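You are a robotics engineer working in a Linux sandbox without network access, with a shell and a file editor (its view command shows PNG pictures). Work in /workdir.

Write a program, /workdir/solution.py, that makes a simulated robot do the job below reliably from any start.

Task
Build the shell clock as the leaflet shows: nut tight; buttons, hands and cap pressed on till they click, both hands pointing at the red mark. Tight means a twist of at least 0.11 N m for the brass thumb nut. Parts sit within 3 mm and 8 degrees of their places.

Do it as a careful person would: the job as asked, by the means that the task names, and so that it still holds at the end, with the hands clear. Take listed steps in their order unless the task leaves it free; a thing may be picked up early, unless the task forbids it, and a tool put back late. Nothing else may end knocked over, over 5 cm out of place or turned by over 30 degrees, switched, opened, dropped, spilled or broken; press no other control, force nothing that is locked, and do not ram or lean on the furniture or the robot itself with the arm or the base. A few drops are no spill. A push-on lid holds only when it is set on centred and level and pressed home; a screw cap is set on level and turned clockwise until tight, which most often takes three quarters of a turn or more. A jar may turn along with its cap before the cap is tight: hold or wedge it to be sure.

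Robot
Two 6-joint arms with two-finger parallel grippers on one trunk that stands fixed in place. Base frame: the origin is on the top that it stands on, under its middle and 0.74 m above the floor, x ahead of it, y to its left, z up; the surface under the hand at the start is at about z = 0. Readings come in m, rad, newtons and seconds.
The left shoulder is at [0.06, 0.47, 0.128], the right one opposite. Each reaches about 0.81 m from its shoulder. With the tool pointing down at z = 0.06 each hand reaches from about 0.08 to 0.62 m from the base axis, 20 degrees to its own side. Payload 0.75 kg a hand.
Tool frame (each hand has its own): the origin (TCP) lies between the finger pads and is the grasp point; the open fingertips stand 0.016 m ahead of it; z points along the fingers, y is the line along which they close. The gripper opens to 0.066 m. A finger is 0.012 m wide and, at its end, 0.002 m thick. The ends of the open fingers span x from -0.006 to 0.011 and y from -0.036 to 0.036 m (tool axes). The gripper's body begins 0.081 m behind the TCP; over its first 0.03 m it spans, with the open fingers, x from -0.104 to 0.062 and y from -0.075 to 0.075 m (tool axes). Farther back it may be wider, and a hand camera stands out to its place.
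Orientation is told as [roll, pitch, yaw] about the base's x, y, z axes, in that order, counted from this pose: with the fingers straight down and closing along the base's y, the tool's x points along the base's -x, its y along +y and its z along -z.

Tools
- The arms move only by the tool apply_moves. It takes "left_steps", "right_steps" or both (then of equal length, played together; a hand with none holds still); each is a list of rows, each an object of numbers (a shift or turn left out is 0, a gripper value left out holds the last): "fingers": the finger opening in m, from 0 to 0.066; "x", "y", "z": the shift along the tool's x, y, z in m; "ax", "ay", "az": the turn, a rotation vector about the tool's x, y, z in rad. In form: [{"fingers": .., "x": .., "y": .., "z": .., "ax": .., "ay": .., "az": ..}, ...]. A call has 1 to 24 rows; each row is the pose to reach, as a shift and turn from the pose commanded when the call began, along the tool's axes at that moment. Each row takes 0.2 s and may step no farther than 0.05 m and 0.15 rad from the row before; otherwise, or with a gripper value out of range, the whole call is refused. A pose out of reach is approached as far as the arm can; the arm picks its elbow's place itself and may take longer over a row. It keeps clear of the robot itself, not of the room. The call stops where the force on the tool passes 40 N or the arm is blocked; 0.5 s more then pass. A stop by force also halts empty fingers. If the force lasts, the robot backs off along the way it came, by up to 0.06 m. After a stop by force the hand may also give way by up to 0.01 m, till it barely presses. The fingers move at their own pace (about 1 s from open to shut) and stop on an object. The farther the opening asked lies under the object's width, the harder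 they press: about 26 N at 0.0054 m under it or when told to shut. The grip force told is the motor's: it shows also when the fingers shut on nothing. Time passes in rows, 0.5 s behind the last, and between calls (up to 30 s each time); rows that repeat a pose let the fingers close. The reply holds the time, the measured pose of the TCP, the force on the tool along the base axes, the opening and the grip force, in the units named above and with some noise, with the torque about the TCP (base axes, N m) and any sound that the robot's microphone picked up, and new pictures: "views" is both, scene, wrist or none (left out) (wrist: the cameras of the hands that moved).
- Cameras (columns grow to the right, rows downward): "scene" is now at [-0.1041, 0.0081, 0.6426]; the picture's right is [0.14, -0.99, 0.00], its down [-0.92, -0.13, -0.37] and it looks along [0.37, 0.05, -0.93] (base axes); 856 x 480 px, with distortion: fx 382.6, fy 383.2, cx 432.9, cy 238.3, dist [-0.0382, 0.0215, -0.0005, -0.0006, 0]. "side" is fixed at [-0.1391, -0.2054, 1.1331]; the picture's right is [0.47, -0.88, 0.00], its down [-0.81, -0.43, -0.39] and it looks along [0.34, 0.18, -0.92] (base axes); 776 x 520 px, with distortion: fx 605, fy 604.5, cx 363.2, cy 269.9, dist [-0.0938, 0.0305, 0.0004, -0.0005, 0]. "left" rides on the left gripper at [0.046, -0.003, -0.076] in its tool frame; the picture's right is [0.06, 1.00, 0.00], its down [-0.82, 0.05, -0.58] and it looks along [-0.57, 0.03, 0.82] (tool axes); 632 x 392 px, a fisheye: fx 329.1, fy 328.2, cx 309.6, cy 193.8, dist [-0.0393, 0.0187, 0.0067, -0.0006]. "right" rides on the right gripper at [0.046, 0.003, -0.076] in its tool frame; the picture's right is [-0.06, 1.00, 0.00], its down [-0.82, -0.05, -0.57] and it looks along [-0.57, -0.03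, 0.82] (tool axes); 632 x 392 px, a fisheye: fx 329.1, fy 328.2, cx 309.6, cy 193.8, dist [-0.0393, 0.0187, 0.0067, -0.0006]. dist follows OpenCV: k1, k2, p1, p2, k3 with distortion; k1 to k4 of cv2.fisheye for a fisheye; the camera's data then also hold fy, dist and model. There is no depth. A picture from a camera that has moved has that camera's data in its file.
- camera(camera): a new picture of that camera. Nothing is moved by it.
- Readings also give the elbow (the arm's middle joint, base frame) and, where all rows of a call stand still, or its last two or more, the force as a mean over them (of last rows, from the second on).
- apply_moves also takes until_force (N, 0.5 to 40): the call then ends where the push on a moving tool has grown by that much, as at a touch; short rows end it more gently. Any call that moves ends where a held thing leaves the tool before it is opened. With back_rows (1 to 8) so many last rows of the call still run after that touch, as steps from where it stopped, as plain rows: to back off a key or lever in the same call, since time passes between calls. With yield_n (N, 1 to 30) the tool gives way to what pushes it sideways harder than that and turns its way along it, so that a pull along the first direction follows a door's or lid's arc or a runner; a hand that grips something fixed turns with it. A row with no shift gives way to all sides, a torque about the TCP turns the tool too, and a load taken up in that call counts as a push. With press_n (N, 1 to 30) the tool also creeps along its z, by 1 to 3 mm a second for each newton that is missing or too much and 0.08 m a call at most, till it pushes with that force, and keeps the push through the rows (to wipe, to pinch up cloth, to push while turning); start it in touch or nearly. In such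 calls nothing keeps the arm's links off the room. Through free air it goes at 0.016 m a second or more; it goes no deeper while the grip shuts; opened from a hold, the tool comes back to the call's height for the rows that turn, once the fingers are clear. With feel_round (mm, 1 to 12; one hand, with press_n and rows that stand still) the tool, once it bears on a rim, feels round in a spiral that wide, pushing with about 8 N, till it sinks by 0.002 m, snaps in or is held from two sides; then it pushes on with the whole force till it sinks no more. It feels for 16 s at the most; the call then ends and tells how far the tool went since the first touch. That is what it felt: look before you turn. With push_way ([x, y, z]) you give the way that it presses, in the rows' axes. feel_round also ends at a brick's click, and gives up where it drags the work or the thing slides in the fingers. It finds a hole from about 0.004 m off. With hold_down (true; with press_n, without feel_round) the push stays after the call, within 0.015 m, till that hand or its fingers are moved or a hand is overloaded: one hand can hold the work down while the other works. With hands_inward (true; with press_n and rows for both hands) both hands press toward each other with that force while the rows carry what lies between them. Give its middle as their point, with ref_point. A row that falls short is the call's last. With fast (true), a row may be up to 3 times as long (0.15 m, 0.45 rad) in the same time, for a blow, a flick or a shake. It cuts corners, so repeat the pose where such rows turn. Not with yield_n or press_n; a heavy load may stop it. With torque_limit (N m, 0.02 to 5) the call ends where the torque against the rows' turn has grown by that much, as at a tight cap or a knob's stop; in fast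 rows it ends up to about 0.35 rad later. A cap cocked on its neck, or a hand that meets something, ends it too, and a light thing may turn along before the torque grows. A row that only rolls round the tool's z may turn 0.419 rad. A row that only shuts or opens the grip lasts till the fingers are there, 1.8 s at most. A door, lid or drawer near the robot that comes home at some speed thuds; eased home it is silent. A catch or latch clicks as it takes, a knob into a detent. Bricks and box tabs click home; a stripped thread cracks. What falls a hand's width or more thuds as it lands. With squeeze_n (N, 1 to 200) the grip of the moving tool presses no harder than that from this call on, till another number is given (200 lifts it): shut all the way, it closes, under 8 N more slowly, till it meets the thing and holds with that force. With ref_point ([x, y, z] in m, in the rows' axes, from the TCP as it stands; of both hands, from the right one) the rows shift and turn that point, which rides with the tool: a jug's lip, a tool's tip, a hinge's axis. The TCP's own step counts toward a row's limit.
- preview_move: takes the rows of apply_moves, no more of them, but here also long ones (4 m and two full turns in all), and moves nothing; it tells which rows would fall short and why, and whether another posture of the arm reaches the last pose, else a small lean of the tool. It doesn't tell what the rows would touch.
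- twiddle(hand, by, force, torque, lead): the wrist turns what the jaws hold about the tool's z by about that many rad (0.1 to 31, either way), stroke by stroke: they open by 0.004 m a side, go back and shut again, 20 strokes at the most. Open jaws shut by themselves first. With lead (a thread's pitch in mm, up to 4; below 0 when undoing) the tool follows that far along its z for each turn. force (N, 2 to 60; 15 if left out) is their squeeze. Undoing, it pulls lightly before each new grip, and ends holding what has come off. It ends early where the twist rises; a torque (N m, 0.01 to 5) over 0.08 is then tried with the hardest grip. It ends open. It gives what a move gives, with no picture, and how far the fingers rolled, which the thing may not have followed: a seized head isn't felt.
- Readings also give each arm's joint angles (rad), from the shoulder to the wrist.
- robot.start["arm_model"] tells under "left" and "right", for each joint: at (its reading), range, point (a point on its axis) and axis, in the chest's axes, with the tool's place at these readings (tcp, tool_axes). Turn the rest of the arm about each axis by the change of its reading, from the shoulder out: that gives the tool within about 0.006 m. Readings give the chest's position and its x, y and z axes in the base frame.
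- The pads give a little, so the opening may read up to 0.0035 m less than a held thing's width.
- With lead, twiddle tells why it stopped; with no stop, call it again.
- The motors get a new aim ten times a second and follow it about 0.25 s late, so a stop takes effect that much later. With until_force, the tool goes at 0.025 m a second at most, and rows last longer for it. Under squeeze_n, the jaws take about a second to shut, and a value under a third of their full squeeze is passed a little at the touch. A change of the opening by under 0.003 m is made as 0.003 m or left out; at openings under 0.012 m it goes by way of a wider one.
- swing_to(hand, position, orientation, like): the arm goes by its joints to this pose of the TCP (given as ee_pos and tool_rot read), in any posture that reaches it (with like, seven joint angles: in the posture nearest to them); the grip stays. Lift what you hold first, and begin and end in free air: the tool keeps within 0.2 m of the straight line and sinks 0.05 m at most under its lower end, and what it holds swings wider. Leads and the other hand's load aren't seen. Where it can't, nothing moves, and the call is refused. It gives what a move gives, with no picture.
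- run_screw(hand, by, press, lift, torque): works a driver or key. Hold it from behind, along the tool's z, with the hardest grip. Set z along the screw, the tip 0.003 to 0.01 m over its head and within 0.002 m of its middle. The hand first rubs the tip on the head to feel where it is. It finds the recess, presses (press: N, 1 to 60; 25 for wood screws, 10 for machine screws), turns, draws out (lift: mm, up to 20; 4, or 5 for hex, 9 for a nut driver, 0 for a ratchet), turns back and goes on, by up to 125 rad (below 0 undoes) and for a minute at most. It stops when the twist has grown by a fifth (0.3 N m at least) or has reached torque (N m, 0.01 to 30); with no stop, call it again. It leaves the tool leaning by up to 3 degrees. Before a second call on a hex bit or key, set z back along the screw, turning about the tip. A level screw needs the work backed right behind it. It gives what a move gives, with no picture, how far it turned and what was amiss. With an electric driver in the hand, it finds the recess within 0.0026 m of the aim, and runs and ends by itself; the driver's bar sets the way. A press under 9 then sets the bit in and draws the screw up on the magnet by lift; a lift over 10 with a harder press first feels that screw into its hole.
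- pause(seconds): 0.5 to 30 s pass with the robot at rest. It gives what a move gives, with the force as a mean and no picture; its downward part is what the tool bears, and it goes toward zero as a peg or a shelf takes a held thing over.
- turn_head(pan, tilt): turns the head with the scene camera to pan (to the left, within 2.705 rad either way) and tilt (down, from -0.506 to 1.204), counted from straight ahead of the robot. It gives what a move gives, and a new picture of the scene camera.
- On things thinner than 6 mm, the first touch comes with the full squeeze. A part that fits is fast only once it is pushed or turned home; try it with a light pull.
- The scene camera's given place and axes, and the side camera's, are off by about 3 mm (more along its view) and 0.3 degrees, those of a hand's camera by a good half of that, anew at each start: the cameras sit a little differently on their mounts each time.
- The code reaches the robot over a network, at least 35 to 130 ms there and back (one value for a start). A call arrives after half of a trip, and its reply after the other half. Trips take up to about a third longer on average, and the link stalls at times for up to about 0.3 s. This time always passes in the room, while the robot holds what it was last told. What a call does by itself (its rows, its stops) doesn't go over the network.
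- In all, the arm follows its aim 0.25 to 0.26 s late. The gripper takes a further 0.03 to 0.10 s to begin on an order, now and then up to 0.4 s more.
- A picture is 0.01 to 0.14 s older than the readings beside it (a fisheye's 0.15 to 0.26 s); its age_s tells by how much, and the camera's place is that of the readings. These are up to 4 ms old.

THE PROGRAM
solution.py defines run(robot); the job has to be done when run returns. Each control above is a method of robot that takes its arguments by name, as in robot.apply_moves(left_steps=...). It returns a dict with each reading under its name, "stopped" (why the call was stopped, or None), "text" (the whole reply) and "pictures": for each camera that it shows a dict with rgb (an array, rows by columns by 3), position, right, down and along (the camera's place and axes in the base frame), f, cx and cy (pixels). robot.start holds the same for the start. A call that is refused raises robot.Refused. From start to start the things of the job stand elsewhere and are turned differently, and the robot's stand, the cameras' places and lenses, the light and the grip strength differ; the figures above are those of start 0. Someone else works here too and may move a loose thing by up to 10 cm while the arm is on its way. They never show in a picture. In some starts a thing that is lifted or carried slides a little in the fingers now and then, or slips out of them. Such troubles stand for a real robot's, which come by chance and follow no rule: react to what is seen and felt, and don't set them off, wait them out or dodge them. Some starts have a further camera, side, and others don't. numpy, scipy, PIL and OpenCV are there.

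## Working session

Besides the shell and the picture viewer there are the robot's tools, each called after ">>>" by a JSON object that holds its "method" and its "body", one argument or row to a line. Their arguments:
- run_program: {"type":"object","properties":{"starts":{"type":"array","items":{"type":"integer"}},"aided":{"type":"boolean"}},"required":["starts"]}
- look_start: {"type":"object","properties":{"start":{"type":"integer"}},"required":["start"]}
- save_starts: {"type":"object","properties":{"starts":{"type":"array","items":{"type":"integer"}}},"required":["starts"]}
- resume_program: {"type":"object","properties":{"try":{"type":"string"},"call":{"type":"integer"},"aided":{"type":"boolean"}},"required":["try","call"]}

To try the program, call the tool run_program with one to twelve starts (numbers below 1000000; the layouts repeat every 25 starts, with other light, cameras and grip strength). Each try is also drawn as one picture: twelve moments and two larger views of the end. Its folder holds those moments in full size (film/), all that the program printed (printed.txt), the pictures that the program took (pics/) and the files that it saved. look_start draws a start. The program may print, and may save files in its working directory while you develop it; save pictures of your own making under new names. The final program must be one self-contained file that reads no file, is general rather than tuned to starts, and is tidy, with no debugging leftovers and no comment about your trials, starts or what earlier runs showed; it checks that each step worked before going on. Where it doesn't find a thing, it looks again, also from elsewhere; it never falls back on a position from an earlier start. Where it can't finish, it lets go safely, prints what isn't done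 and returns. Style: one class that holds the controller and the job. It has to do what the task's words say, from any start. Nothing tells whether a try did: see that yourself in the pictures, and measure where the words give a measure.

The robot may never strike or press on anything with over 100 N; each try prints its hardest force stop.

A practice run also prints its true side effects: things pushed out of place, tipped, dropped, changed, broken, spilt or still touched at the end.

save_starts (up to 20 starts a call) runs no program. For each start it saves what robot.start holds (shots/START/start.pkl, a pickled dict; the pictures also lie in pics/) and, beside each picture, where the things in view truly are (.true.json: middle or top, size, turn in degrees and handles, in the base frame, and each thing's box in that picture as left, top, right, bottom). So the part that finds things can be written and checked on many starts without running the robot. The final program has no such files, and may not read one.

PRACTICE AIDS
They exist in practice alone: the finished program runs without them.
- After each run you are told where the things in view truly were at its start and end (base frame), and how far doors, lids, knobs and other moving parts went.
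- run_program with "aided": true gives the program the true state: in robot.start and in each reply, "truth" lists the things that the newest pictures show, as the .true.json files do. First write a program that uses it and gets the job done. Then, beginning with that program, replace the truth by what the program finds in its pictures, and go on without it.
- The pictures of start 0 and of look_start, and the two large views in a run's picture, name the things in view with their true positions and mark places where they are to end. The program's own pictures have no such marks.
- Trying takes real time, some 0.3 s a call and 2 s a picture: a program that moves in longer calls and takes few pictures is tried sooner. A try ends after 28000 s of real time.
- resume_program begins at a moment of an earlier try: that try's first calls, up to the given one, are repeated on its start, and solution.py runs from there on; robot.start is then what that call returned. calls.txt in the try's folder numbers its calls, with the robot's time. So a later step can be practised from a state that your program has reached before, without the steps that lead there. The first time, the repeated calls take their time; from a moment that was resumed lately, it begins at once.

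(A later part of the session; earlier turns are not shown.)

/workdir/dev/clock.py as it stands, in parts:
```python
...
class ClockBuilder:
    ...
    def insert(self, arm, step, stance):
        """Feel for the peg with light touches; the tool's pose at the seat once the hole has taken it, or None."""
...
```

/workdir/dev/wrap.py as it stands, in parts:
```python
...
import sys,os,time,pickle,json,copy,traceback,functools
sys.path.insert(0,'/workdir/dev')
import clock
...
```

>>> {"method": "run_program", "body": {
  "starts": [200,202,205,208,213,214,216,218,222,224]
}}

```text
start 200: the program ran to its end; ended at 1451 s after 776 calls; force stops 0; side effects: none; picture: runs/031_start200/film.png
truly, at the start (base frame, m): clock face middle [0.182, 0.026, 0.049], turned 0.0 degrees; cork washer middle [0.146, -0.206, 0.022], turned 90.0 degrees; drilled sand dollar middle [0.246, -0.206, 0.024], turned 90.0 degrees; starfish button middle [0.195, 0.343, 0.019], turned -175.0 degrees; scallop button middle [0.349, 0.351, 0.02], turned -116.0 degrees; scallop button middle [0.206, 0.174, 0.02], turned -90.0 degrees; scallop button middle [0.361, 0.174, 0.02], turned -90.0 degrees; cockle button middle [0.286, 0.174, 0.021], turned -90.0 degrees; cockle button middle [0.041, 0.238, 0.009], turned 135.0 degrees; cockle button middle [0.265, 0.3, 0.021], turned 21.0 degrees; cockle button middle [0.342, 0.247, 0.021], turned 27.0 degrees; sea glass button middle [0.031, 0.174, 0.009], turned 125.0 degrees; sea glass button middle [0.276, 0.359, 0.021], turned -16.0 degrees; sea glass button middle [0.206, 0.244, 0.021], turned -90.0 degrees; sea glass button middle [0.092, 0.354, 0.021], turned 146.0 degrees; brass thumb nut middle [0.327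, -0.158, 0.016], turned 25.0 degrees
truly, at the end (base frame, m): clock face middle [0.178, 0.026, 0.049], turned -1.0 degrees; cork washer middle [0.178, 0.025, 0.044], turned 116.0 degrees; drilled sand dollar middle [0.177, 0.025, 0.049], turned 108.0 degrees; starfish button middle [0.179, 0.115, 0.049], turned 155.0 degrees; scallop button middle [0.089, 0.027, 0.05], turned -88.0 degrees; scallop button middle [0.267, 0.024, 0.05], turned -92.0 degrees; scallop button middle [0.176, -0.063, 0.05], turned -76.0 degrees; cockle button middle [0.132, -0.051, 0.051], turned -92.0 degrees; cockle button middle [0.221, -0.052, 0.051], turned 103.0 degrees; cockle button middle [0.224, 0.102, 0.051], turned 4.0 degrees; cockle button middle [0.135, 0.103, 0.051], turned -64.0 degrees; sea glass button middle [0.256, 0.069, 0.051], turned 153.0 degrees; sea glass button middle [0.254, -0.02, 0.051], turned -77.0 degrees; sea glass button middle [0.1, -0.018, 0.051], turned -48.0 degrees; sea glass button middle [0.101, 0.071, 0.051], turned -37.0 degrees; brass thumb nut middle [0.178, 0.026, 0.057], turned 28.0 degrees

start 202: the program ran to its end; ended at 1547 s after 789 calls; force stops 0; side effects: none; picture: runs/031_start202/film.png
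truly, at the start (base frame, m): clock face middle [0.296, 0.044, 0.049], turned -90.0 degrees; cork washer middle [0.196, -0.156, 0.022], turned 90.0 degrees; drilled sand dollar middle [0.296, -0.156, 0.024], turned 90.0 degrees; starfish button middle [0.242, 0.401, 0.019], turned -126.0 degrees; scallop button middle [0.414, 0.37, 0.02], turned 141.0 degrees; scallop button middle [0.256, 0.224, 0.02], turned -90.0 degrees; scallop button middle [0.406, 0.261, 0.02], turned 172.0 degrees; cockle button middle [0.336, 0.224, 0.021], turned -90.0 degrees; cockle button middle [0.183, 0.33, 0.021], turned 163.0 degrees; cockle button middle [0.336, 0.294, 0.021], turned -90.0 degrees; cockle button middle [0.411, 0.294, 0.021], turned -90.0 degrees; sea glass button middle [0.082, 0.226, 0.009], turned -148.0 degrees; sea glass button middle [0.341, 0.41, 0.021], turned 45.0 degrees; sea glass button middle [0.258, 0.304, 0.021], turned 50.0 degrees; sea glass button middle [0.184, 0.404, 0.021], turned 92.0 degrees; brass thumb nut middle [0.365, -0.113, 0.016], turned -58.0 degrees
truly, at the end (base frame, m): clock face middle [0.286, 0.05, 0.049], turned -90.0 degrees; cork washer middle [0.286, 0.051, 0.044], turned 66.0 degrees; drilled sand dollar middle [0.287, 0.051, 0.049], turned 89.0 degrees; starfish button middle [0.375, 0.049, 0.049], turned -170.0 degrees; scallop button middle [0.197, 0.05, 0.05], turned 80.0 degrees; scallop button middle [0.286, -0.039, 0.05], turned -124.0 degrees; scallop button middle [0.287, 0.139, 0.05], turned -159.0 degrees; cockle button middle [0.363, 0.005, 0.051], turned -105.0 degrees; cockle button middle [0.21, 0.095, 0.051], turned 134.0 degrees; cockle button middle [0.209, 0.006, 0.051], turned -135.0 degrees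; cockle button middle [0.364, 0.094, 0.051], turned -107.0 degrees; sea glass button middle [0.33, -0.027, 0.051], turned -179.0 degrees; sea glass button middle [0.242, -0.027, 0.051], turned 0.0 degrees; sea glass button middle [0.242, 0.127, 0.051], turned -12.0 degrees; sea glass button middle [0.331, 0.127, 0.051], turned 77.0 degrees; brass thumb nut middle [0.286, 0.05, 0.057], turned -40.0 degrees

start 205: the program ran to its end; ended at 1651 s after 858 calls; force stops 0; side effects: none; picture: runs/031_start205/film.png
truly, at the start (base frame, m): clock face middle [0.352, -0.069, 0.049], turned -98.0 degrees; cork washer middle [0.246, -0.256, 0.022], turned 90.0 degrees; drilled sand dollar middle [0.346, -0.256, 0.024], turned 90.0 degrees; starfish button middle [0.271, 0.298, 0.019], turned 140.0 degrees; scallop button middle [0.536, 0.265, 0.008], turned -95.0 degrees; scallop button middle [0.318, 0.152, 0.02], turned -170.0 degrees; scallop button middle [0.5, 0.192, 0.02], turned 135.0 degrees; cockle button middle [0.386, 0.124, 0.021], turned -90.0 degrees; cockle button middle [0.231, 0.194, 0.021], turned -90.0 degrees; cockle button middle [0.386, 0.194, 0.021], turned -90.0 degrees; cockle button middle [0.461, 0.194, 0.021], turned -90.0 degrees; sea glass button middle [0.22, 0.103, 0.021], turned -161.0 degrees; sea glass button middle [0.35, 0.309, 0.021], turned 134.0 degrees; sea glass button middle [0.306, 0.194, 0.021], turned -90.0 degrees; sea glass button middle [0.199, 0.26, 0.021], turned -134.0 degrees; brass thumb nut middle [0.309, -0.313, 0.016], turned 0.0 degrees
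truly, at the end (base frame, m): clock face middle [0.341, -0.075, 0.049], turned -99.0 degrees; cork washer middle [0.342, -0.075, 0.044], turned 94.0 degrees; drilled sand dollar middle [0.341, -0.076, 0.049], turned 97.0 degrees; starfish button middle [0.429, -0.09, 0.049], turned 91.0 degrees; scallop button middle [0.327, -0.163, 0.05], turned 149.0 degrees; scallop button middle [0.253, -0.061, 0.05], turned 166.0 degrees; scallop button middle [0.356, 0.013, 0.05], turned 50.0 degrees; cockle button middle [0.424, -0.044, 0.051], turned -100.0 degrees; cockle button middle [0.258, -0.107, 0.051], turned -100.0 degrees; cockle button middle [0.41, -0.132, 0.051], turned -144.0 degrees; cockle button middle [0.272, -0.019, 0.051], turned 172.0 degrees; sea glass button middle [0.373, -0.159, 0.051], turned 159.0 degrees; sea glass button middle [0.285, -0.144, 0.051], turned 124.0 degrees; sea glass button middle [0.398, -0.006, 0.051], turned -100.0 degrees; sea glass button middle [0.31, 0.008, 0.051], turned -85.0 degrees; brass thumb nut middle [0.341, -0.075, 0.057], turned 16.0 degrees

start 208: the program ran to its end; ended at 1664 s after 871 calls; force stops 0; side effects: none; picture: runs/031_start208/film.png
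truly, at the start (base frame, m): clock face middle [0.296, -0.006, 0.049], turned -90.0 degrees; cork washer middle [0.196, -0.206, 0.022], turned 90.0 degrees; drilled sand dollar middle [0.296, -0.206, 0.024], turned 90.0 degrees; starfish button middle [0.247, 0.358, 0.019], turned -71.0 degrees; scallop button middle [0.432, 0.349, 0.02], turned -36.0 degrees; scallop button middle [0.256, 0.174, 0.02], turned -90.0 degrees; scallop button middle [0.371, 0.2, 0.02], turned 104.0 degrees; cockle button middle [0.317, 0.166, 0.021], turned -70.0 degrees; cockle button middle [0.191, 0.238, 0.021], turned 74.0 degrees; cockle button middle [0.336, 0.244, 0.021], turned -90.0 degrees; cockle button middle [0.512, 0.263, 0.009], turned -92.0 degrees; sea glass button middle [0.13, 0.138, 0.021], turned -71.0 degrees; sea glass button middle [0.336, 0.314, 0.021], turned -90.0 degrees; sea glass button middle [0.256, 0.244, 0.021], turned -90.0 degrees; sea glass button middle [0.186, 0.352, 0.021], turned -11.0 degrees; brass thumb nut middle [0.396, -0.206, 0.016], turned -90.0 degrees
truly, at the end (base frame, m): clock face middle [0.29, -0.013, 0.049], turned -90.0 degrees; cork washer middle [0.29, -0.014, 0.044], turned -156.0 degrees; drilled sand dollar middle [0.29, -0.013, 0.049], turned -134.0 degrees; starfish button middle [0.379, -0.014, 0.049], turned -100.0 degrees; scallop button middle [0.29, 0.076, 0.05], turned -83.0 degrees; scallop button middle [0.289, -0.102, 0.05], turned -93.0 degrees; scallop button middle [0.201, -0.012, 0.05], turned 73.0 degrees; cockle button middle [0.212, -0.057, 0.051], turned -102.0 degrees; cockle button middle [0.367, -0.058, 0.051], turned 57.0 degrees; cockle button middle [0.213, 0.032, 0.051], turned -123.0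 degrees; cockle button middle [0.367, 0.031, 0.051], turned 39.0 degrees; sea glass button middle [0.334, -0.09, 0.051], turned -118.0 degrees; sea glass button middle [0.245, -0.09, 0.051], turned -122.0 degrees; sea glass button middle [0.246, 0.064, 0.051], turned -167.0 degrees; sea glass button middle [0.335, 0.064, 0.051], turned -13.0 degrees; brass thumb nut middle [0.29, -0.013, 0.057], turned -119.0 degrees

start 213: the program ran to its end; ended at 1521 s after 835 calls; force stops 0; side effects: none; picture: runs/031_start213/film.png
truly, at the start (base frame, m): clock face middle [0.308, -0.015, 0.049], turned 3.0 degrees; cork washer middle [0.246, -0.256, 0.022], turned 90.0 degrees; drilled sand dollar middle [0.346, -0.256, 0.024], turned 90.0 degrees; starfish button middle [0.318, 0.31, 0.019], turned -36.0 degrees; scallop button middle [0.468, 0.305, 0.02], turned 66.0 degrees; scallop button middle [0.306, 0.124, 0.02], turned -90.0 degrees; scallop button middle [0.452, 0.182, 0.02], turned 6.0 degrees; cockle button middle [0.386, 0.124, 0.021], turned -90.0 degrees; cockle button middle [0.231, 0.194, 0.021], turned -90.0 degrees; cockle button middle [0.352, 0.206, 0.021], turned -109.0 degrees; cockle button middle [0.538, 0.229, 0.009], turned 86.0 degrees; sea glass button middle [0.231, 0.124, 0.021], turned -90.0 degrees; sea glass button middle [0.393, 0.308, 0.021], turned -58.0 degrees; sea glass button middle [0.306, 0.194, 0.021], turned -90.0 degrees; sea glass button middle [0.239, 0.308, 0.021], turned -7.0 degrees; brass thumb nut middle [0.44, -0.296, 0.016], turned 58.0 degrees
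truly, at the end (base frame, m): clock face middle [0.301, -0.013, 0.049], turned 0.0 degrees; cork washer middle [0.302, -0.013, 0.044], turned -145.0 degrees; drilled sand dollar middle [0.301, -0.013, 0.049], turned -162.0 degrees; starfish button middle [0.301, 0.076, 0.049], turned -67.0 degrees; scallop button middle [0.212, -0.014, 0.05], turned 28.0 degrees; scallop button middle [0.302, -0.102, 0.05], turned -105.0 degrees; scallop button middle [0.39, -0.013, 0.05], turned -25.0 degrees; cockle button middle [0.346, -0.09, 0.051], turned -135.0 degrees; cockle button middle [0.257, -0.09, 0.051], turned -89.0 degrees; cockle button middle [0.345, 0.064, 0.051], turned -138.0 degrees; cockle button middle [0.256, 0.064, 0.051], turned -79.0 degrees; sea glass button middle [0.378, 0.032, 0.051], turned -90.0 degrees; sea glass button middle [0.225, -0.058, 0.051], turned -103.0 degrees; sea glass button middle [0.379, -0.057, 0.051], turned -135.0 degrees; sea glass button middle [0.224, 0.031, 0.051], turned -54.0 degrees; brass thumb nut middle [0.301, -0.013, 0.057], turned -17.0 degrees

start 214: the program ran to its end; ended at 1544 s after 791 calls; force stops 0; side effects: none; picture: runs/031_start214/film.png
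truly, at the start (base frame, m): clock face middle [0.344, -0.173, 0.049], turned -5.0 degrees; cork washer middle [0.246, -0.356, 0.022], turned 90.0 degrees; drilled sand dollar middle [0.346, -0.356, 0.024], turned 90.0 degrees; starfish button middle [0.326, 0.16, 0.019], turned 139.0 degrees; scallop button middle [0.472, 0.174, 0.02], turned -49.0 degrees; scallop button middle [0.295, 0.013, 0.02], turned 111.0 degrees; scallop button middle [0.464, 0.01, 0.02], turned 106.0 degrees; cockle button middle [0.398, 0.016, 0.021], turned -153.0 degrees; cockle button middle [0.214, 0.131, 0.021], turned 175.0 degrees; cockle button middle [0.386, 0.094, 0.021], turned -90.0 degrees; cockle button middle [0.437, 0.081, 0.021], turned 143.0 degrees; sea glass button middle [0.182, -0.04, 0.021], turned 29.0 degrees; sea glass button middle [0.398, 0.206, 0.021], turned -53.0 degrees; sea glass button middle [0.31, 0.092, 0.021], turned 11.0 degrees; sea glass button middle [0.195, 0.213, 0.021], turned 23.0 degrees; brass thumb nut middle [0.446, -0.356, 0.016], turned -90.0 degrees
truly, at the end (base frame, m): clock face middle [0.335, -0.182, 0.049], turned -7.0 degrees; drilled sand dollar middle [0.335, -0.183, 0.049], turned 113.0 degrees; starfish button middle [0.346, -0.094, 0.049], turned 115.0 degrees; scallop button middle [0.247, -0.171, 0.05], turned -115.0 degrees; scallop button middle [0.424, -0.193, 0.05], turned 88.0 degrees; scallop button middle [0.325, -0.27, 0.05], turned 96.0 degrees; cockle button middle [0.389, -0.111, 0.051], turned 171.0 degrees; cockle button middle [0.37, -0.264, 0.051], turned 139.0 degrees; cockle button middle [0.282, -0.253, 0.051], turned -109.0 degrees; cockle button middle [0.3, -0.1, 0.051], turned 148.0 degrees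; sea glass button middle [0.417, -0.147, 0.051], turned 38.0 degrees; sea glass button middle [0.264, -0.129, 0.051], turned -75.0 degrees; sea glass button middle [0.406, -0.235, 0.051], turned -11.0 degrees; sea glass button middle [0.253, -0.217, 0.051], turned 64.0 degrees; brass thumb nut middle [0.335, -0.182, 0.057], turned -95.0 degrees; hour hand middle [0.337, -0.163, 0.067], turned -7.0 degrees

start 216: the program ran to its end; ended at 1679 s after 829 calls; force stops 0; side effects: none; picture: runs/031_start216/film.png
truly, at the start (base frame, m): clock face middle [0.296, -0.056, 0.049], turned -90.0 degrees; cork washer middle [0.196, -0.256, 0.022], turned 90.0 degrees; drilled sand dollar middle [0.296, -0.256, 0.024], turned 90.0 degrees; starfish button middle [0.228, 0.312, 0.019], turned 77.0 degrees; scallop button middle [0.435, 0.307, 0.02], turned 34.0 degrees; scallop button middle [0.256, 0.124, 0.02], turned -90.0 degrees; scallop button middle [0.387, 0.116, 0.02], turned -121.0 degrees; cockle button middle [0.336, 0.124, 0.021], turned -90.0 degrees; cockle button middle [0.166, 0.219, 0.021], turned -91.0 degrees; cockle button middle [0.339, 0.214, 0.021], turned 129.0 degrees; cockle button middle [0.429, 0.214, 0.021], turned -153.0 degrees; sea glass button middle [0.103, 0.162, 0.009], turned -134.0 degrees; sea glass button middle [0.3, 0.308, 0.021], turned -150.0 degrees; sea glass button middle [0.256, 0.194, 0.021], turned -90.0 degrees; sea glass button middle [0.181, 0.264, 0.021], turned -90.0 degrees; brass thumb nut middle [0.379, -0.188, 0.016], turned 128.0 degrees
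truly, at the end (base frame, m): clock face middle [0.291, -0.059, 0.049], turned -91.0 degrees; cork washer middle [0.291, -0.058, 0.044], turned 85.0 degrees; drilled sand dollar middle [0.291, -0.059, 0.049], turned 104.0 degrees; starfish button middle [0.38, -0.06, 0.049], turned 61.0 degrees; scallop button middle [0.292, 0.03, 0.05], turned 3.0 degrees; scallop button middle [0.29, -0.148, 0.05], turned -106.0 degrees; scallop button middle [0.202, -0.058, 0.05], turned -136.0 degrees; cockle button middle [0.213, -0.102, 0.051], turned -121.0 degrees; cockle button middle [0.214, -0.013, 0.051], turned -92.0 degrees; cockle button middle [0.367, -0.104, 0.051], turned 55.0 degrees; cockle button middle [0.368, -0.015, 0.051], turned 176.0 degrees; sea glass button middle [0.334, -0.136, 0.051], turned 134.0 degrees; sea glass button middle [0.336, 0.018, 0.051], turned 179.0 degrees; sea glass button middle [0.247, 0.019, 0.051], turned -166.0 degrees; sea glass button middle [0.245, -0.135, 0.051], turned -129.0 degrees; brass thumb nut middle [0.291, -0.059, 0.057], turned 131.0 degrees

start 218: the program ran to its end; ended at 1678 s after 852 calls; force stops 0; side effects: none; picture: runs/031_start218/film.png
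truly, at the start (base frame, m): clock face middle [0.346, -0.106, 0.049], turned -90.0 degrees; cork washer middle [0.246, -0.306, 0.022], turned 90.0 degrees; drilled sand dollar middle [0.346, -0.306, 0.024], turned 90.0 degrees; starfish button middle [0.306, 0.214, 0.019], turned -90.0 degrees; scallop button middle [0.522, 0.251, 0.017], turned 18.0 degrees; scallop button middle [0.292, 0.105, 0.02], turned 114.0 degrees; scallop button middle [0.454, 0.07, 0.02], turned 89.0 degrees; cockle button middle [0.351, 0.061, 0.021], turned -145.0 degrees; cockle button middle [0.193, 0.14, 0.021], turned -124.0 degrees; cockle button middle [0.346, 0.168, 0.021], turned -124.0 degrees; cockle button middle [0.469, 0.129, 0.021], turned 177.0 degrees; sea glass button middle [0.225, 0.056, 0.021], turned -89.0 degrees; sea glass button middle [0.349, 0.245, 0.021], turned -57.0 degrees; sea glass button middle [0.306, 0.144, 0.021], turned -90.0 degrees; sea glass button middle [0.24, 0.22, 0.021], turned -93.0 degrees; brass thumb nut middle [0.402, -0.27, 0.016], turned -168.0 degrees
truly, at the end (base frame, m): clock face middle [0.339, -0.115, 0.049], turned -90.0 degrees; cork washer middle [0.339, -0.116, 0.044], turned 90.0 degrees; drilled sand dollar middle [0.339, -0.116, 0.049], turned 105.0 degrees; starfish button middle [0.428, -0.115, 0.049], turned -160.0 degrees; scallop button middle [0.339, -0.026, 0.05], turned -40.0 degrees; scallop button middle [0.339, -0.204, 0.05], turned 83.0 degrees; scallop button middle [0.25, -0.115, 0.05], turned 47.0 degrees; cockle button middle [0.416, -0.159, 0.051], turned 169.0 degrees; cockle button middle [0.262, -0.16, 0.051], turned -138.0 degrees; cockle button middle [0.262, -0.071, 0.051], turned 145.0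 degrees; cockle button middle [0.416, -0.07, 0.051], turned 177.0 degrees; sea glass button middle [0.383, -0.192, 0.051], turned -119.0 degrees; sea glass button middle [0.383, -0.038, 0.051], turned -57.0 degrees; sea glass button middle [0.294, -0.038, 0.051], turned -151.0 degrees; sea glass button middle [0.294, -0.192, 0.051], turned 165.0 degrees; brass thumb nut middle [0.339, -0.115, 0.057], turned -178.0 degrees

start 222: the program ran to its end; ended at 1521 s after 774 calls; force stops 0; side effects: none; picture: runs/031_start222/film.png
truly, at the start (base frame, m): clock face middle [0.296, -0.006, 0.049], turned -90.0 degrees; cork washer middle [0.196, -0.206, 0.022], turned 90.0 degrees; drilled sand dollar middle [0.296, -0.206, 0.024], turned 90.0 degrees; starfish button middle [0.256, 0.314, 0.019], turned -90.0 degrees; scallop button middle [0.38, 0.354, 0.02], turned -26.0 degrees; scallop button middle [0.259, 0.18, 0.02], turned -165.0 degrees; scallop button middle [0.386, 0.207, 0.02], turned 179.0 degrees; cockle button middle [0.336, 0.174, 0.021], turned -90.0 degrees; cockle button middle [0.087, 0.261, 0.009], turned 114.0 degrees; cockle button middle [0.336, 0.244, 0.021], turned -90.0 degrees; cockle button middle [0.411, 0.244, 0.021], turned -90.0 degrees; sea glass button middle [0.099, 0.091, 0.009], turned 77.0 degrees; sea glass button middle [0.336, 0.314, 0.021], turned -90.0 degrees; sea glass button middle [0.256, 0.244, 0.021], turned -90.0 degrees; sea glass button middle [0.181, 0.314, 0.021], turned -90.0 degrees; brass thumb nut middle [0.391, -0.169, 0.016], turned -180.0 degrees
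truly, at the end (base frame, m): clock face middle [0.289, -0.007, 0.049], turned -91.0 degrees; cork washer middle [0.289, -0.007, 0.044], turned -95.0 degrees; drilled sand dollar middle [0.288, -0.007, 0.049], turned -74.0 degrees; starfish button middle [0.378, -0.008, 0.049], turned -105.0 degrees; scallop button middle [0.29, 0.082, 0.05], turned -73.0 degrees; scallop button middle [0.288, -0.096, 0.05], turned -166.0 degrees; scallop button middle [0.2, -0.006, 0.05], turned -167.0 degrees; cockle button middle [0.212, 0.038, 0.051], turned -107.0 degrees; cockle button middle [0.366, 0.036, 0.051], turned 129.0 degrees; cockle button middle [0.211, -0.051, 0.051], turned -122.0 degrees; cockle button middle [0.365, -0.053, 0.051], turned -135.0 degrees; sea glass button middle [0.332, -0.085, 0.051], turned 100.0 degrees; sea glass button middle [0.243, -0.084, 0.051], turned -120.0 degrees; sea glass button middle [0.245, 0.07, 0.051], turned -177.0 degrees; sea glass button middle [0.334, 0.069, 0.051], turned -105.0 degrees; brass thumb nut middle [0.289, -0.007, 0.057], turned 159.0 degrees

start 224: the program ran to its end; ended at 1175 s after 541 calls; force stops 0; side effects: none; picture: runs/031_start224/film.png
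truly, at the start (base frame, m): clock face middle [0.222, -0.001, 0.049], turned 76.0 degrees; cork washer middle [0.146, -0.206, 0.022], turned 90.0 degrees; drilled sand dollar middle [0.246, -0.206, 0.024], turned 90.0 degrees; starfish button middle [0.172, 0.351, 0.019], turned 37.0 degrees; scallop button middle [0.415, 0.358, 0.02], turned 72.0 degrees; scallop button middle [0.201, 0.212, 0.02], turned 4.0 degrees; scallop button middle [0.327, 0.191, 0.02], turned -149.0 degrees; cockle button middle [0.252, 0.185, 0.021], turned -168.0 degrees; cockle button middle [0.079, 0.291, 0.021], turned 95.0 degrees; cockle button middle [0.31, 0.272, 0.021], turned -29.0 degrees; cockle button middle [0.398, 0.305, 0.021], turned -173.0 degrees; sea glass button middle [0.085, 0.207, 0.021], turned -131.0 degrees; sea glass button middle [0.286, 0.314, 0.021], turned -90.0 degrees; sea glass button middle [0.206, 0.244, 0.021], turned -90.0 degrees; sea glass button middle [0.112, 0.36, 0.021], turned -70.0 degrees; brass thumb nut middle [0.334, -0.223, 0.016], turned 92.0 degrees
truly, at the end (base frame, m): clock face middle [0.221, 0.002, 0.049], turned 76.0 degrees; cork washer middle [0.146, -0.206, 0.022], turned 90.0 degrees; drilled sand dollar middle [0.246, -0.206, 0.024], turned 90.0 degrees; starfish button middle [0.135, 0.025, 0.049], turned 156.0 degrees; scallop button middle [0.308, -0.02, 0.05], turned 27.0 degrees; scallop button middle [0.244, 0.089, 0.05], turned 34.0 degrees; scallop button middle [0.199, -0.084, 0.05], turned -177.0 degrees; cockle button middle [0.307, 0.026, 0.051], turned -167.0 degrees; cockle button middle [0.285, -0.06, 0.051], turned 79.0 degrees; cockle button middle [0.158, 0.065, 0.051], turned -60.0 degrees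; cockle button middle [0.136, -0.022, 0.051], turned 138.0 degrees; sea glass button middle [0.284, 0.066, 0.051], turned -89.0 degrees; sea glass button middle [0.245, -0.083, 0.051], turned -74.0 degrees; sea glass button middle [0.197, 0.088, 0.051], turned -32.0 degrees; sea glass button middle [0.112, 0.36, 0.021], turned -70.0 degrees; brass thumb nut middle [0.334, -0.223, 0.016], turned 92.0 degrees
Not done: sea glass at 10
Not done: washer
Not done: sand dollar
Not done: nut
Not done: hour hand
Not done: minute hand
Not done: cap
```

```bash
cd /workdir; ls runs/031_start224 runs/031_start224/film; ls runs/031_start200/pics | tail -4; head -c 600 runs/031_start224/calls.txt; echo; tail -n +385 runs/031_start224/calls.txt | cut -c1-130 | head -40; for d in runs/031_*; do echo $d $(grep -c -i "snap" $d/calls.txt) $(grep -c -i "left the tool\|thud\|pop\|crack" $d/calls.txt) $(wc -c < $d/printed.txt); done
```

```text
runs/031_start224:
calls.txt
film
film.png
pics
printed.txt
solution.py

runs/031_start224/film:
00_0s.png
01_71s.png
02_145s.png
03_272s.png
04_490s.png
05_654s.png
06_901s.png
07_985s.png
08_1054s.png
09_1095s.png
10_1136s.png
11_1175s.png
813_right.json
813_right.png
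826_right.json
826_right.png
1 0.8 s swing_to
2 1.7 s swing_to
3 3.0 s turn_head
4 5.1 s apply_moves
5 6.9 s apply_moves
6 7.1 s camera
7 12.0 s apply_moves
8 12.1 s camera
9 15.1 s apply_moves
10 15.3 s camera
11 19.5 s apply_moves
12 19.7 s camera
13 24.2 s apply_moves
14 24.4 s camera
15 27.3 s apply_moves
16 27.5 s camera
17 32.1 s apply_moves
18 32.3 s camera
19 35.5 s apply_moves
20 39.2 s apply_moves
21 39.3 s camera
22 44.0 s apply_moves
23 47.6 s apply_moves
24 51.3 s apply_moves
25 51.5 s camera
26 56.1 s apply_moves
27 59.9 s apply_moves
28 61.0 s apply_moves
29 62.0 s apply_moves
30 63.1 s apply_moves
31 64.7 
385 752.7 s apply_moves
386 753.0 s camera
387 758.0 s apply_moves
388 761.6 s apply_moves
389 761.8 s camera
390 763.1 s apply_moves
391 766.8 s apply_moves
392 766.9 s camera
393 770.8 s apply_moves
394 774.5 s apply_moves
395 775.6 s apply_moves
396 776.7 s apply_moves
397 777.9 s apply_moves
398 779.6 s apply_moves
399 782.3 s apply_moves
400 782.4 s camera
401 786.4 s apply_moves
402 790.1 s apply_moves
403 793.8 s apply_moves
404 797.5 s apply_moves
405 801.3 s apply_moves
406 801.5 s camera
407 805.4 s apply_moves
408 807.1 s apply_moves
409 807.2 s camera
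410 811.1 s apply_moves
411 812.2 s apply_moves
412 813.2 s apply_moves
413 814.4 s apply_moves
414 815.5 s apply_moves
415 816.6 s apply_moves
416 817.9 s apply_moves
417 818.9 s apply_moves
418 820.0 s apply_moves
419 821.6 s apply_moves
420 821.8 s camera
421 826.0 s apply_moves
422 826.1 s camera
423 829.5 s apply_moves
424 833.2 s apply_moves
runs/031_start200 0 0 0
runs/031_start202 0 0 0
runs/031_start205 0 0 0
runs/031_start208 0 0 0
runs/031_start213 0 0 0
runs/031_start214 0 0 0
runs/031_start216 0 0 0
runs/031_start218 0 0 0
runs/031_start222 0 0 0
runs/031_start224 0 0 135
```

```bash
cd /workdir; ls runs/031_start224/pics | grep png | tail -62 | tr '\n' ' '; tail -n 24 runs/031_start224/calls.txt | tr '\n' ';'; cat > dev/fin.py <<'E'
import sys,glob,json; sys.path.insert(0,'/workdir/dev')
from clock import *
ims=[]
for s in (200,202,205,208,213,214,216,218,222):
    f=sorted(glob.glob('/workdir/runs/031_start%d/pics/*.png'%s),key=lambda f:int(f.split('/')[-1].split('_')[0]))[-1]
    im=cv2.imread(f)[0:330,150:480].copy(); cv2.putText(im,str(s),(4,20),0,.7,(0,255,255),2); ims.append(im)
cv2.imwrite('/workdir/view/a.png',np.vstack([np.hstack(ims[i:i+3]) for i in (0,3,6)]))
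fs=sorted(glob.glob('/workdir/runs/031_start224/pics/*left.png'),key=lambda f:int(f.split('/')[-1].split('_')[0]))
ims=[]
for f in fs[-6:]:
    im=cv2.resize(cv2.imread(f),None,fx=.55,fy=.55,interpolation=cv2.INTER_AREA); cv2.putText(im,f.split('/')[-1],(4,20),0,.6,(0,255,255),2); ims.append(im)
cv2.imwrite('/workdir/view/b.png',np.vstack([np.hstack(ims[i:i+3]) for i in (0,3)]))
E
python dev/fin.py
```

```text
276_left.png 285_left.png 287_left.png 291_left.png 300_left.png 312_left.png 314_scene.png 317_left.png 321_left.png 329_left.png 335_left.png 341_left.png 352_left.png 354_scene.png 357_left.png 361_left.png 368_left.png 372_left.png 378_left.png 382_left.png 392_left.png 395_scene.png 398_left.png 402_left.png 409_left.png 412_left.png 417_left.png 427_left.png 429_scene.png 432_left.png 435_left.png 443_left.png 450_left.png 453_left.png 464_left.png 466_scene.png 469_left.png 473_left.png 480_left.png 486_left.png 493_left.png 505_left.png 507_scene.png 511_scene.png 515_scene.png 519_scene.png 523_scene.png 527_scene.png 531_scene.png 535_scene.png 539_scene.png 543_scene.png 547_scene.png 551_scene.png 555_scene.png 559_scene.png 563_scene.png 567_scene.png 571_scene.png 575_scene.png 579_scene.png 583_scene.png 518 1095.1 s camera;519 1104.6 s apply_moves;520 1105.5 s swing_to;521 1109.1 s apply_moves;522 1109.3 s camera;523 1118.8 s apply_moves;524 1119.6 s swing_to;525 1122.7 s apply_moves;526 1122.8 s camera;527 1131.5 s apply_moves;528 1132.4 s swing_to;529 1135.4 s apply_moves;530 1135.6 s camera;531 1144.8 s apply_moves;532 1145.6 s swing_to;533 1148.7 s apply_moves;534 1148.8 s camera;535 1157.9 s apply_moves;536 1158.8 s swing_to;537 1161.8 s apply_moves;538 1162.0 s camera;539 1171.2 s apply_moves;540 1172.0 s swing_to;541 1175.1 s apply_moves;
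```

View /workdir/view/a.png

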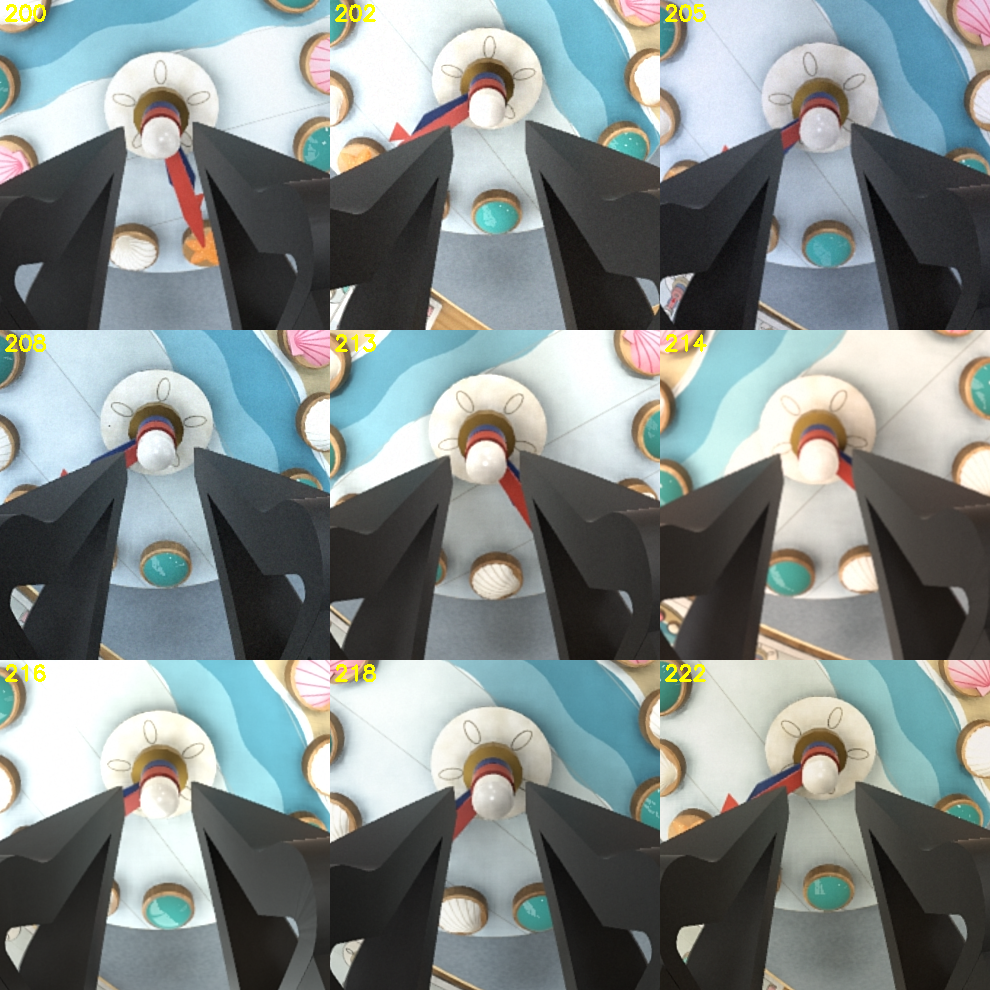

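View /workdir/view/b.png

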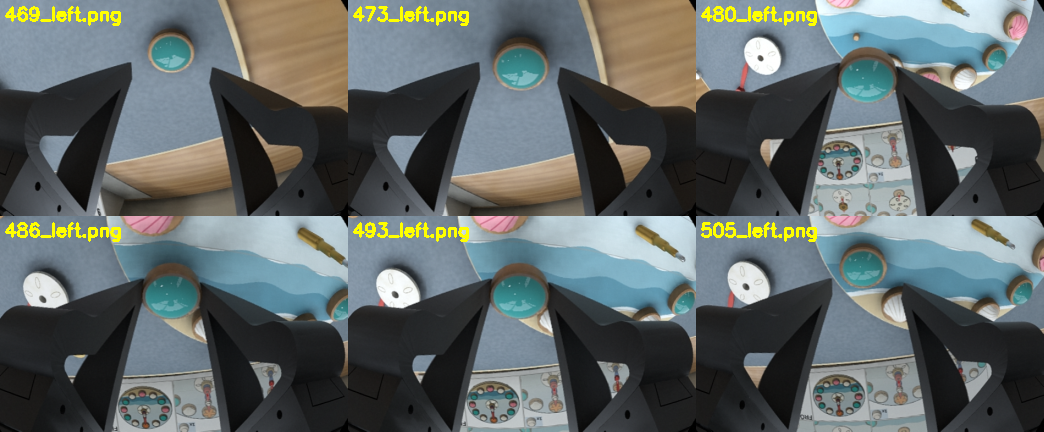

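```bash
cd /workdir && md5sum solution.py $(find . -name final_v1.py | head -1) dev/clock.py; python3 -c "import ast;ast.parse(open('solution.py').read());print('parses')"; wc -l solution.py; grep -nE "truth|\bopen\(|pickle|imwrite|np\.load|np\.save" solution.py || echo "no truth or file access"
```

```text
59e202d322a55c5d0b8bcecfb593e36b  solution.py
59e202d322a55c5d0b8bcecfb593e36b  ./final_v1.py
59e202d322a55c5d0b8bcecfb593e36b  dev/clock.py
parses
1839 solution.py
no truth or file access
```

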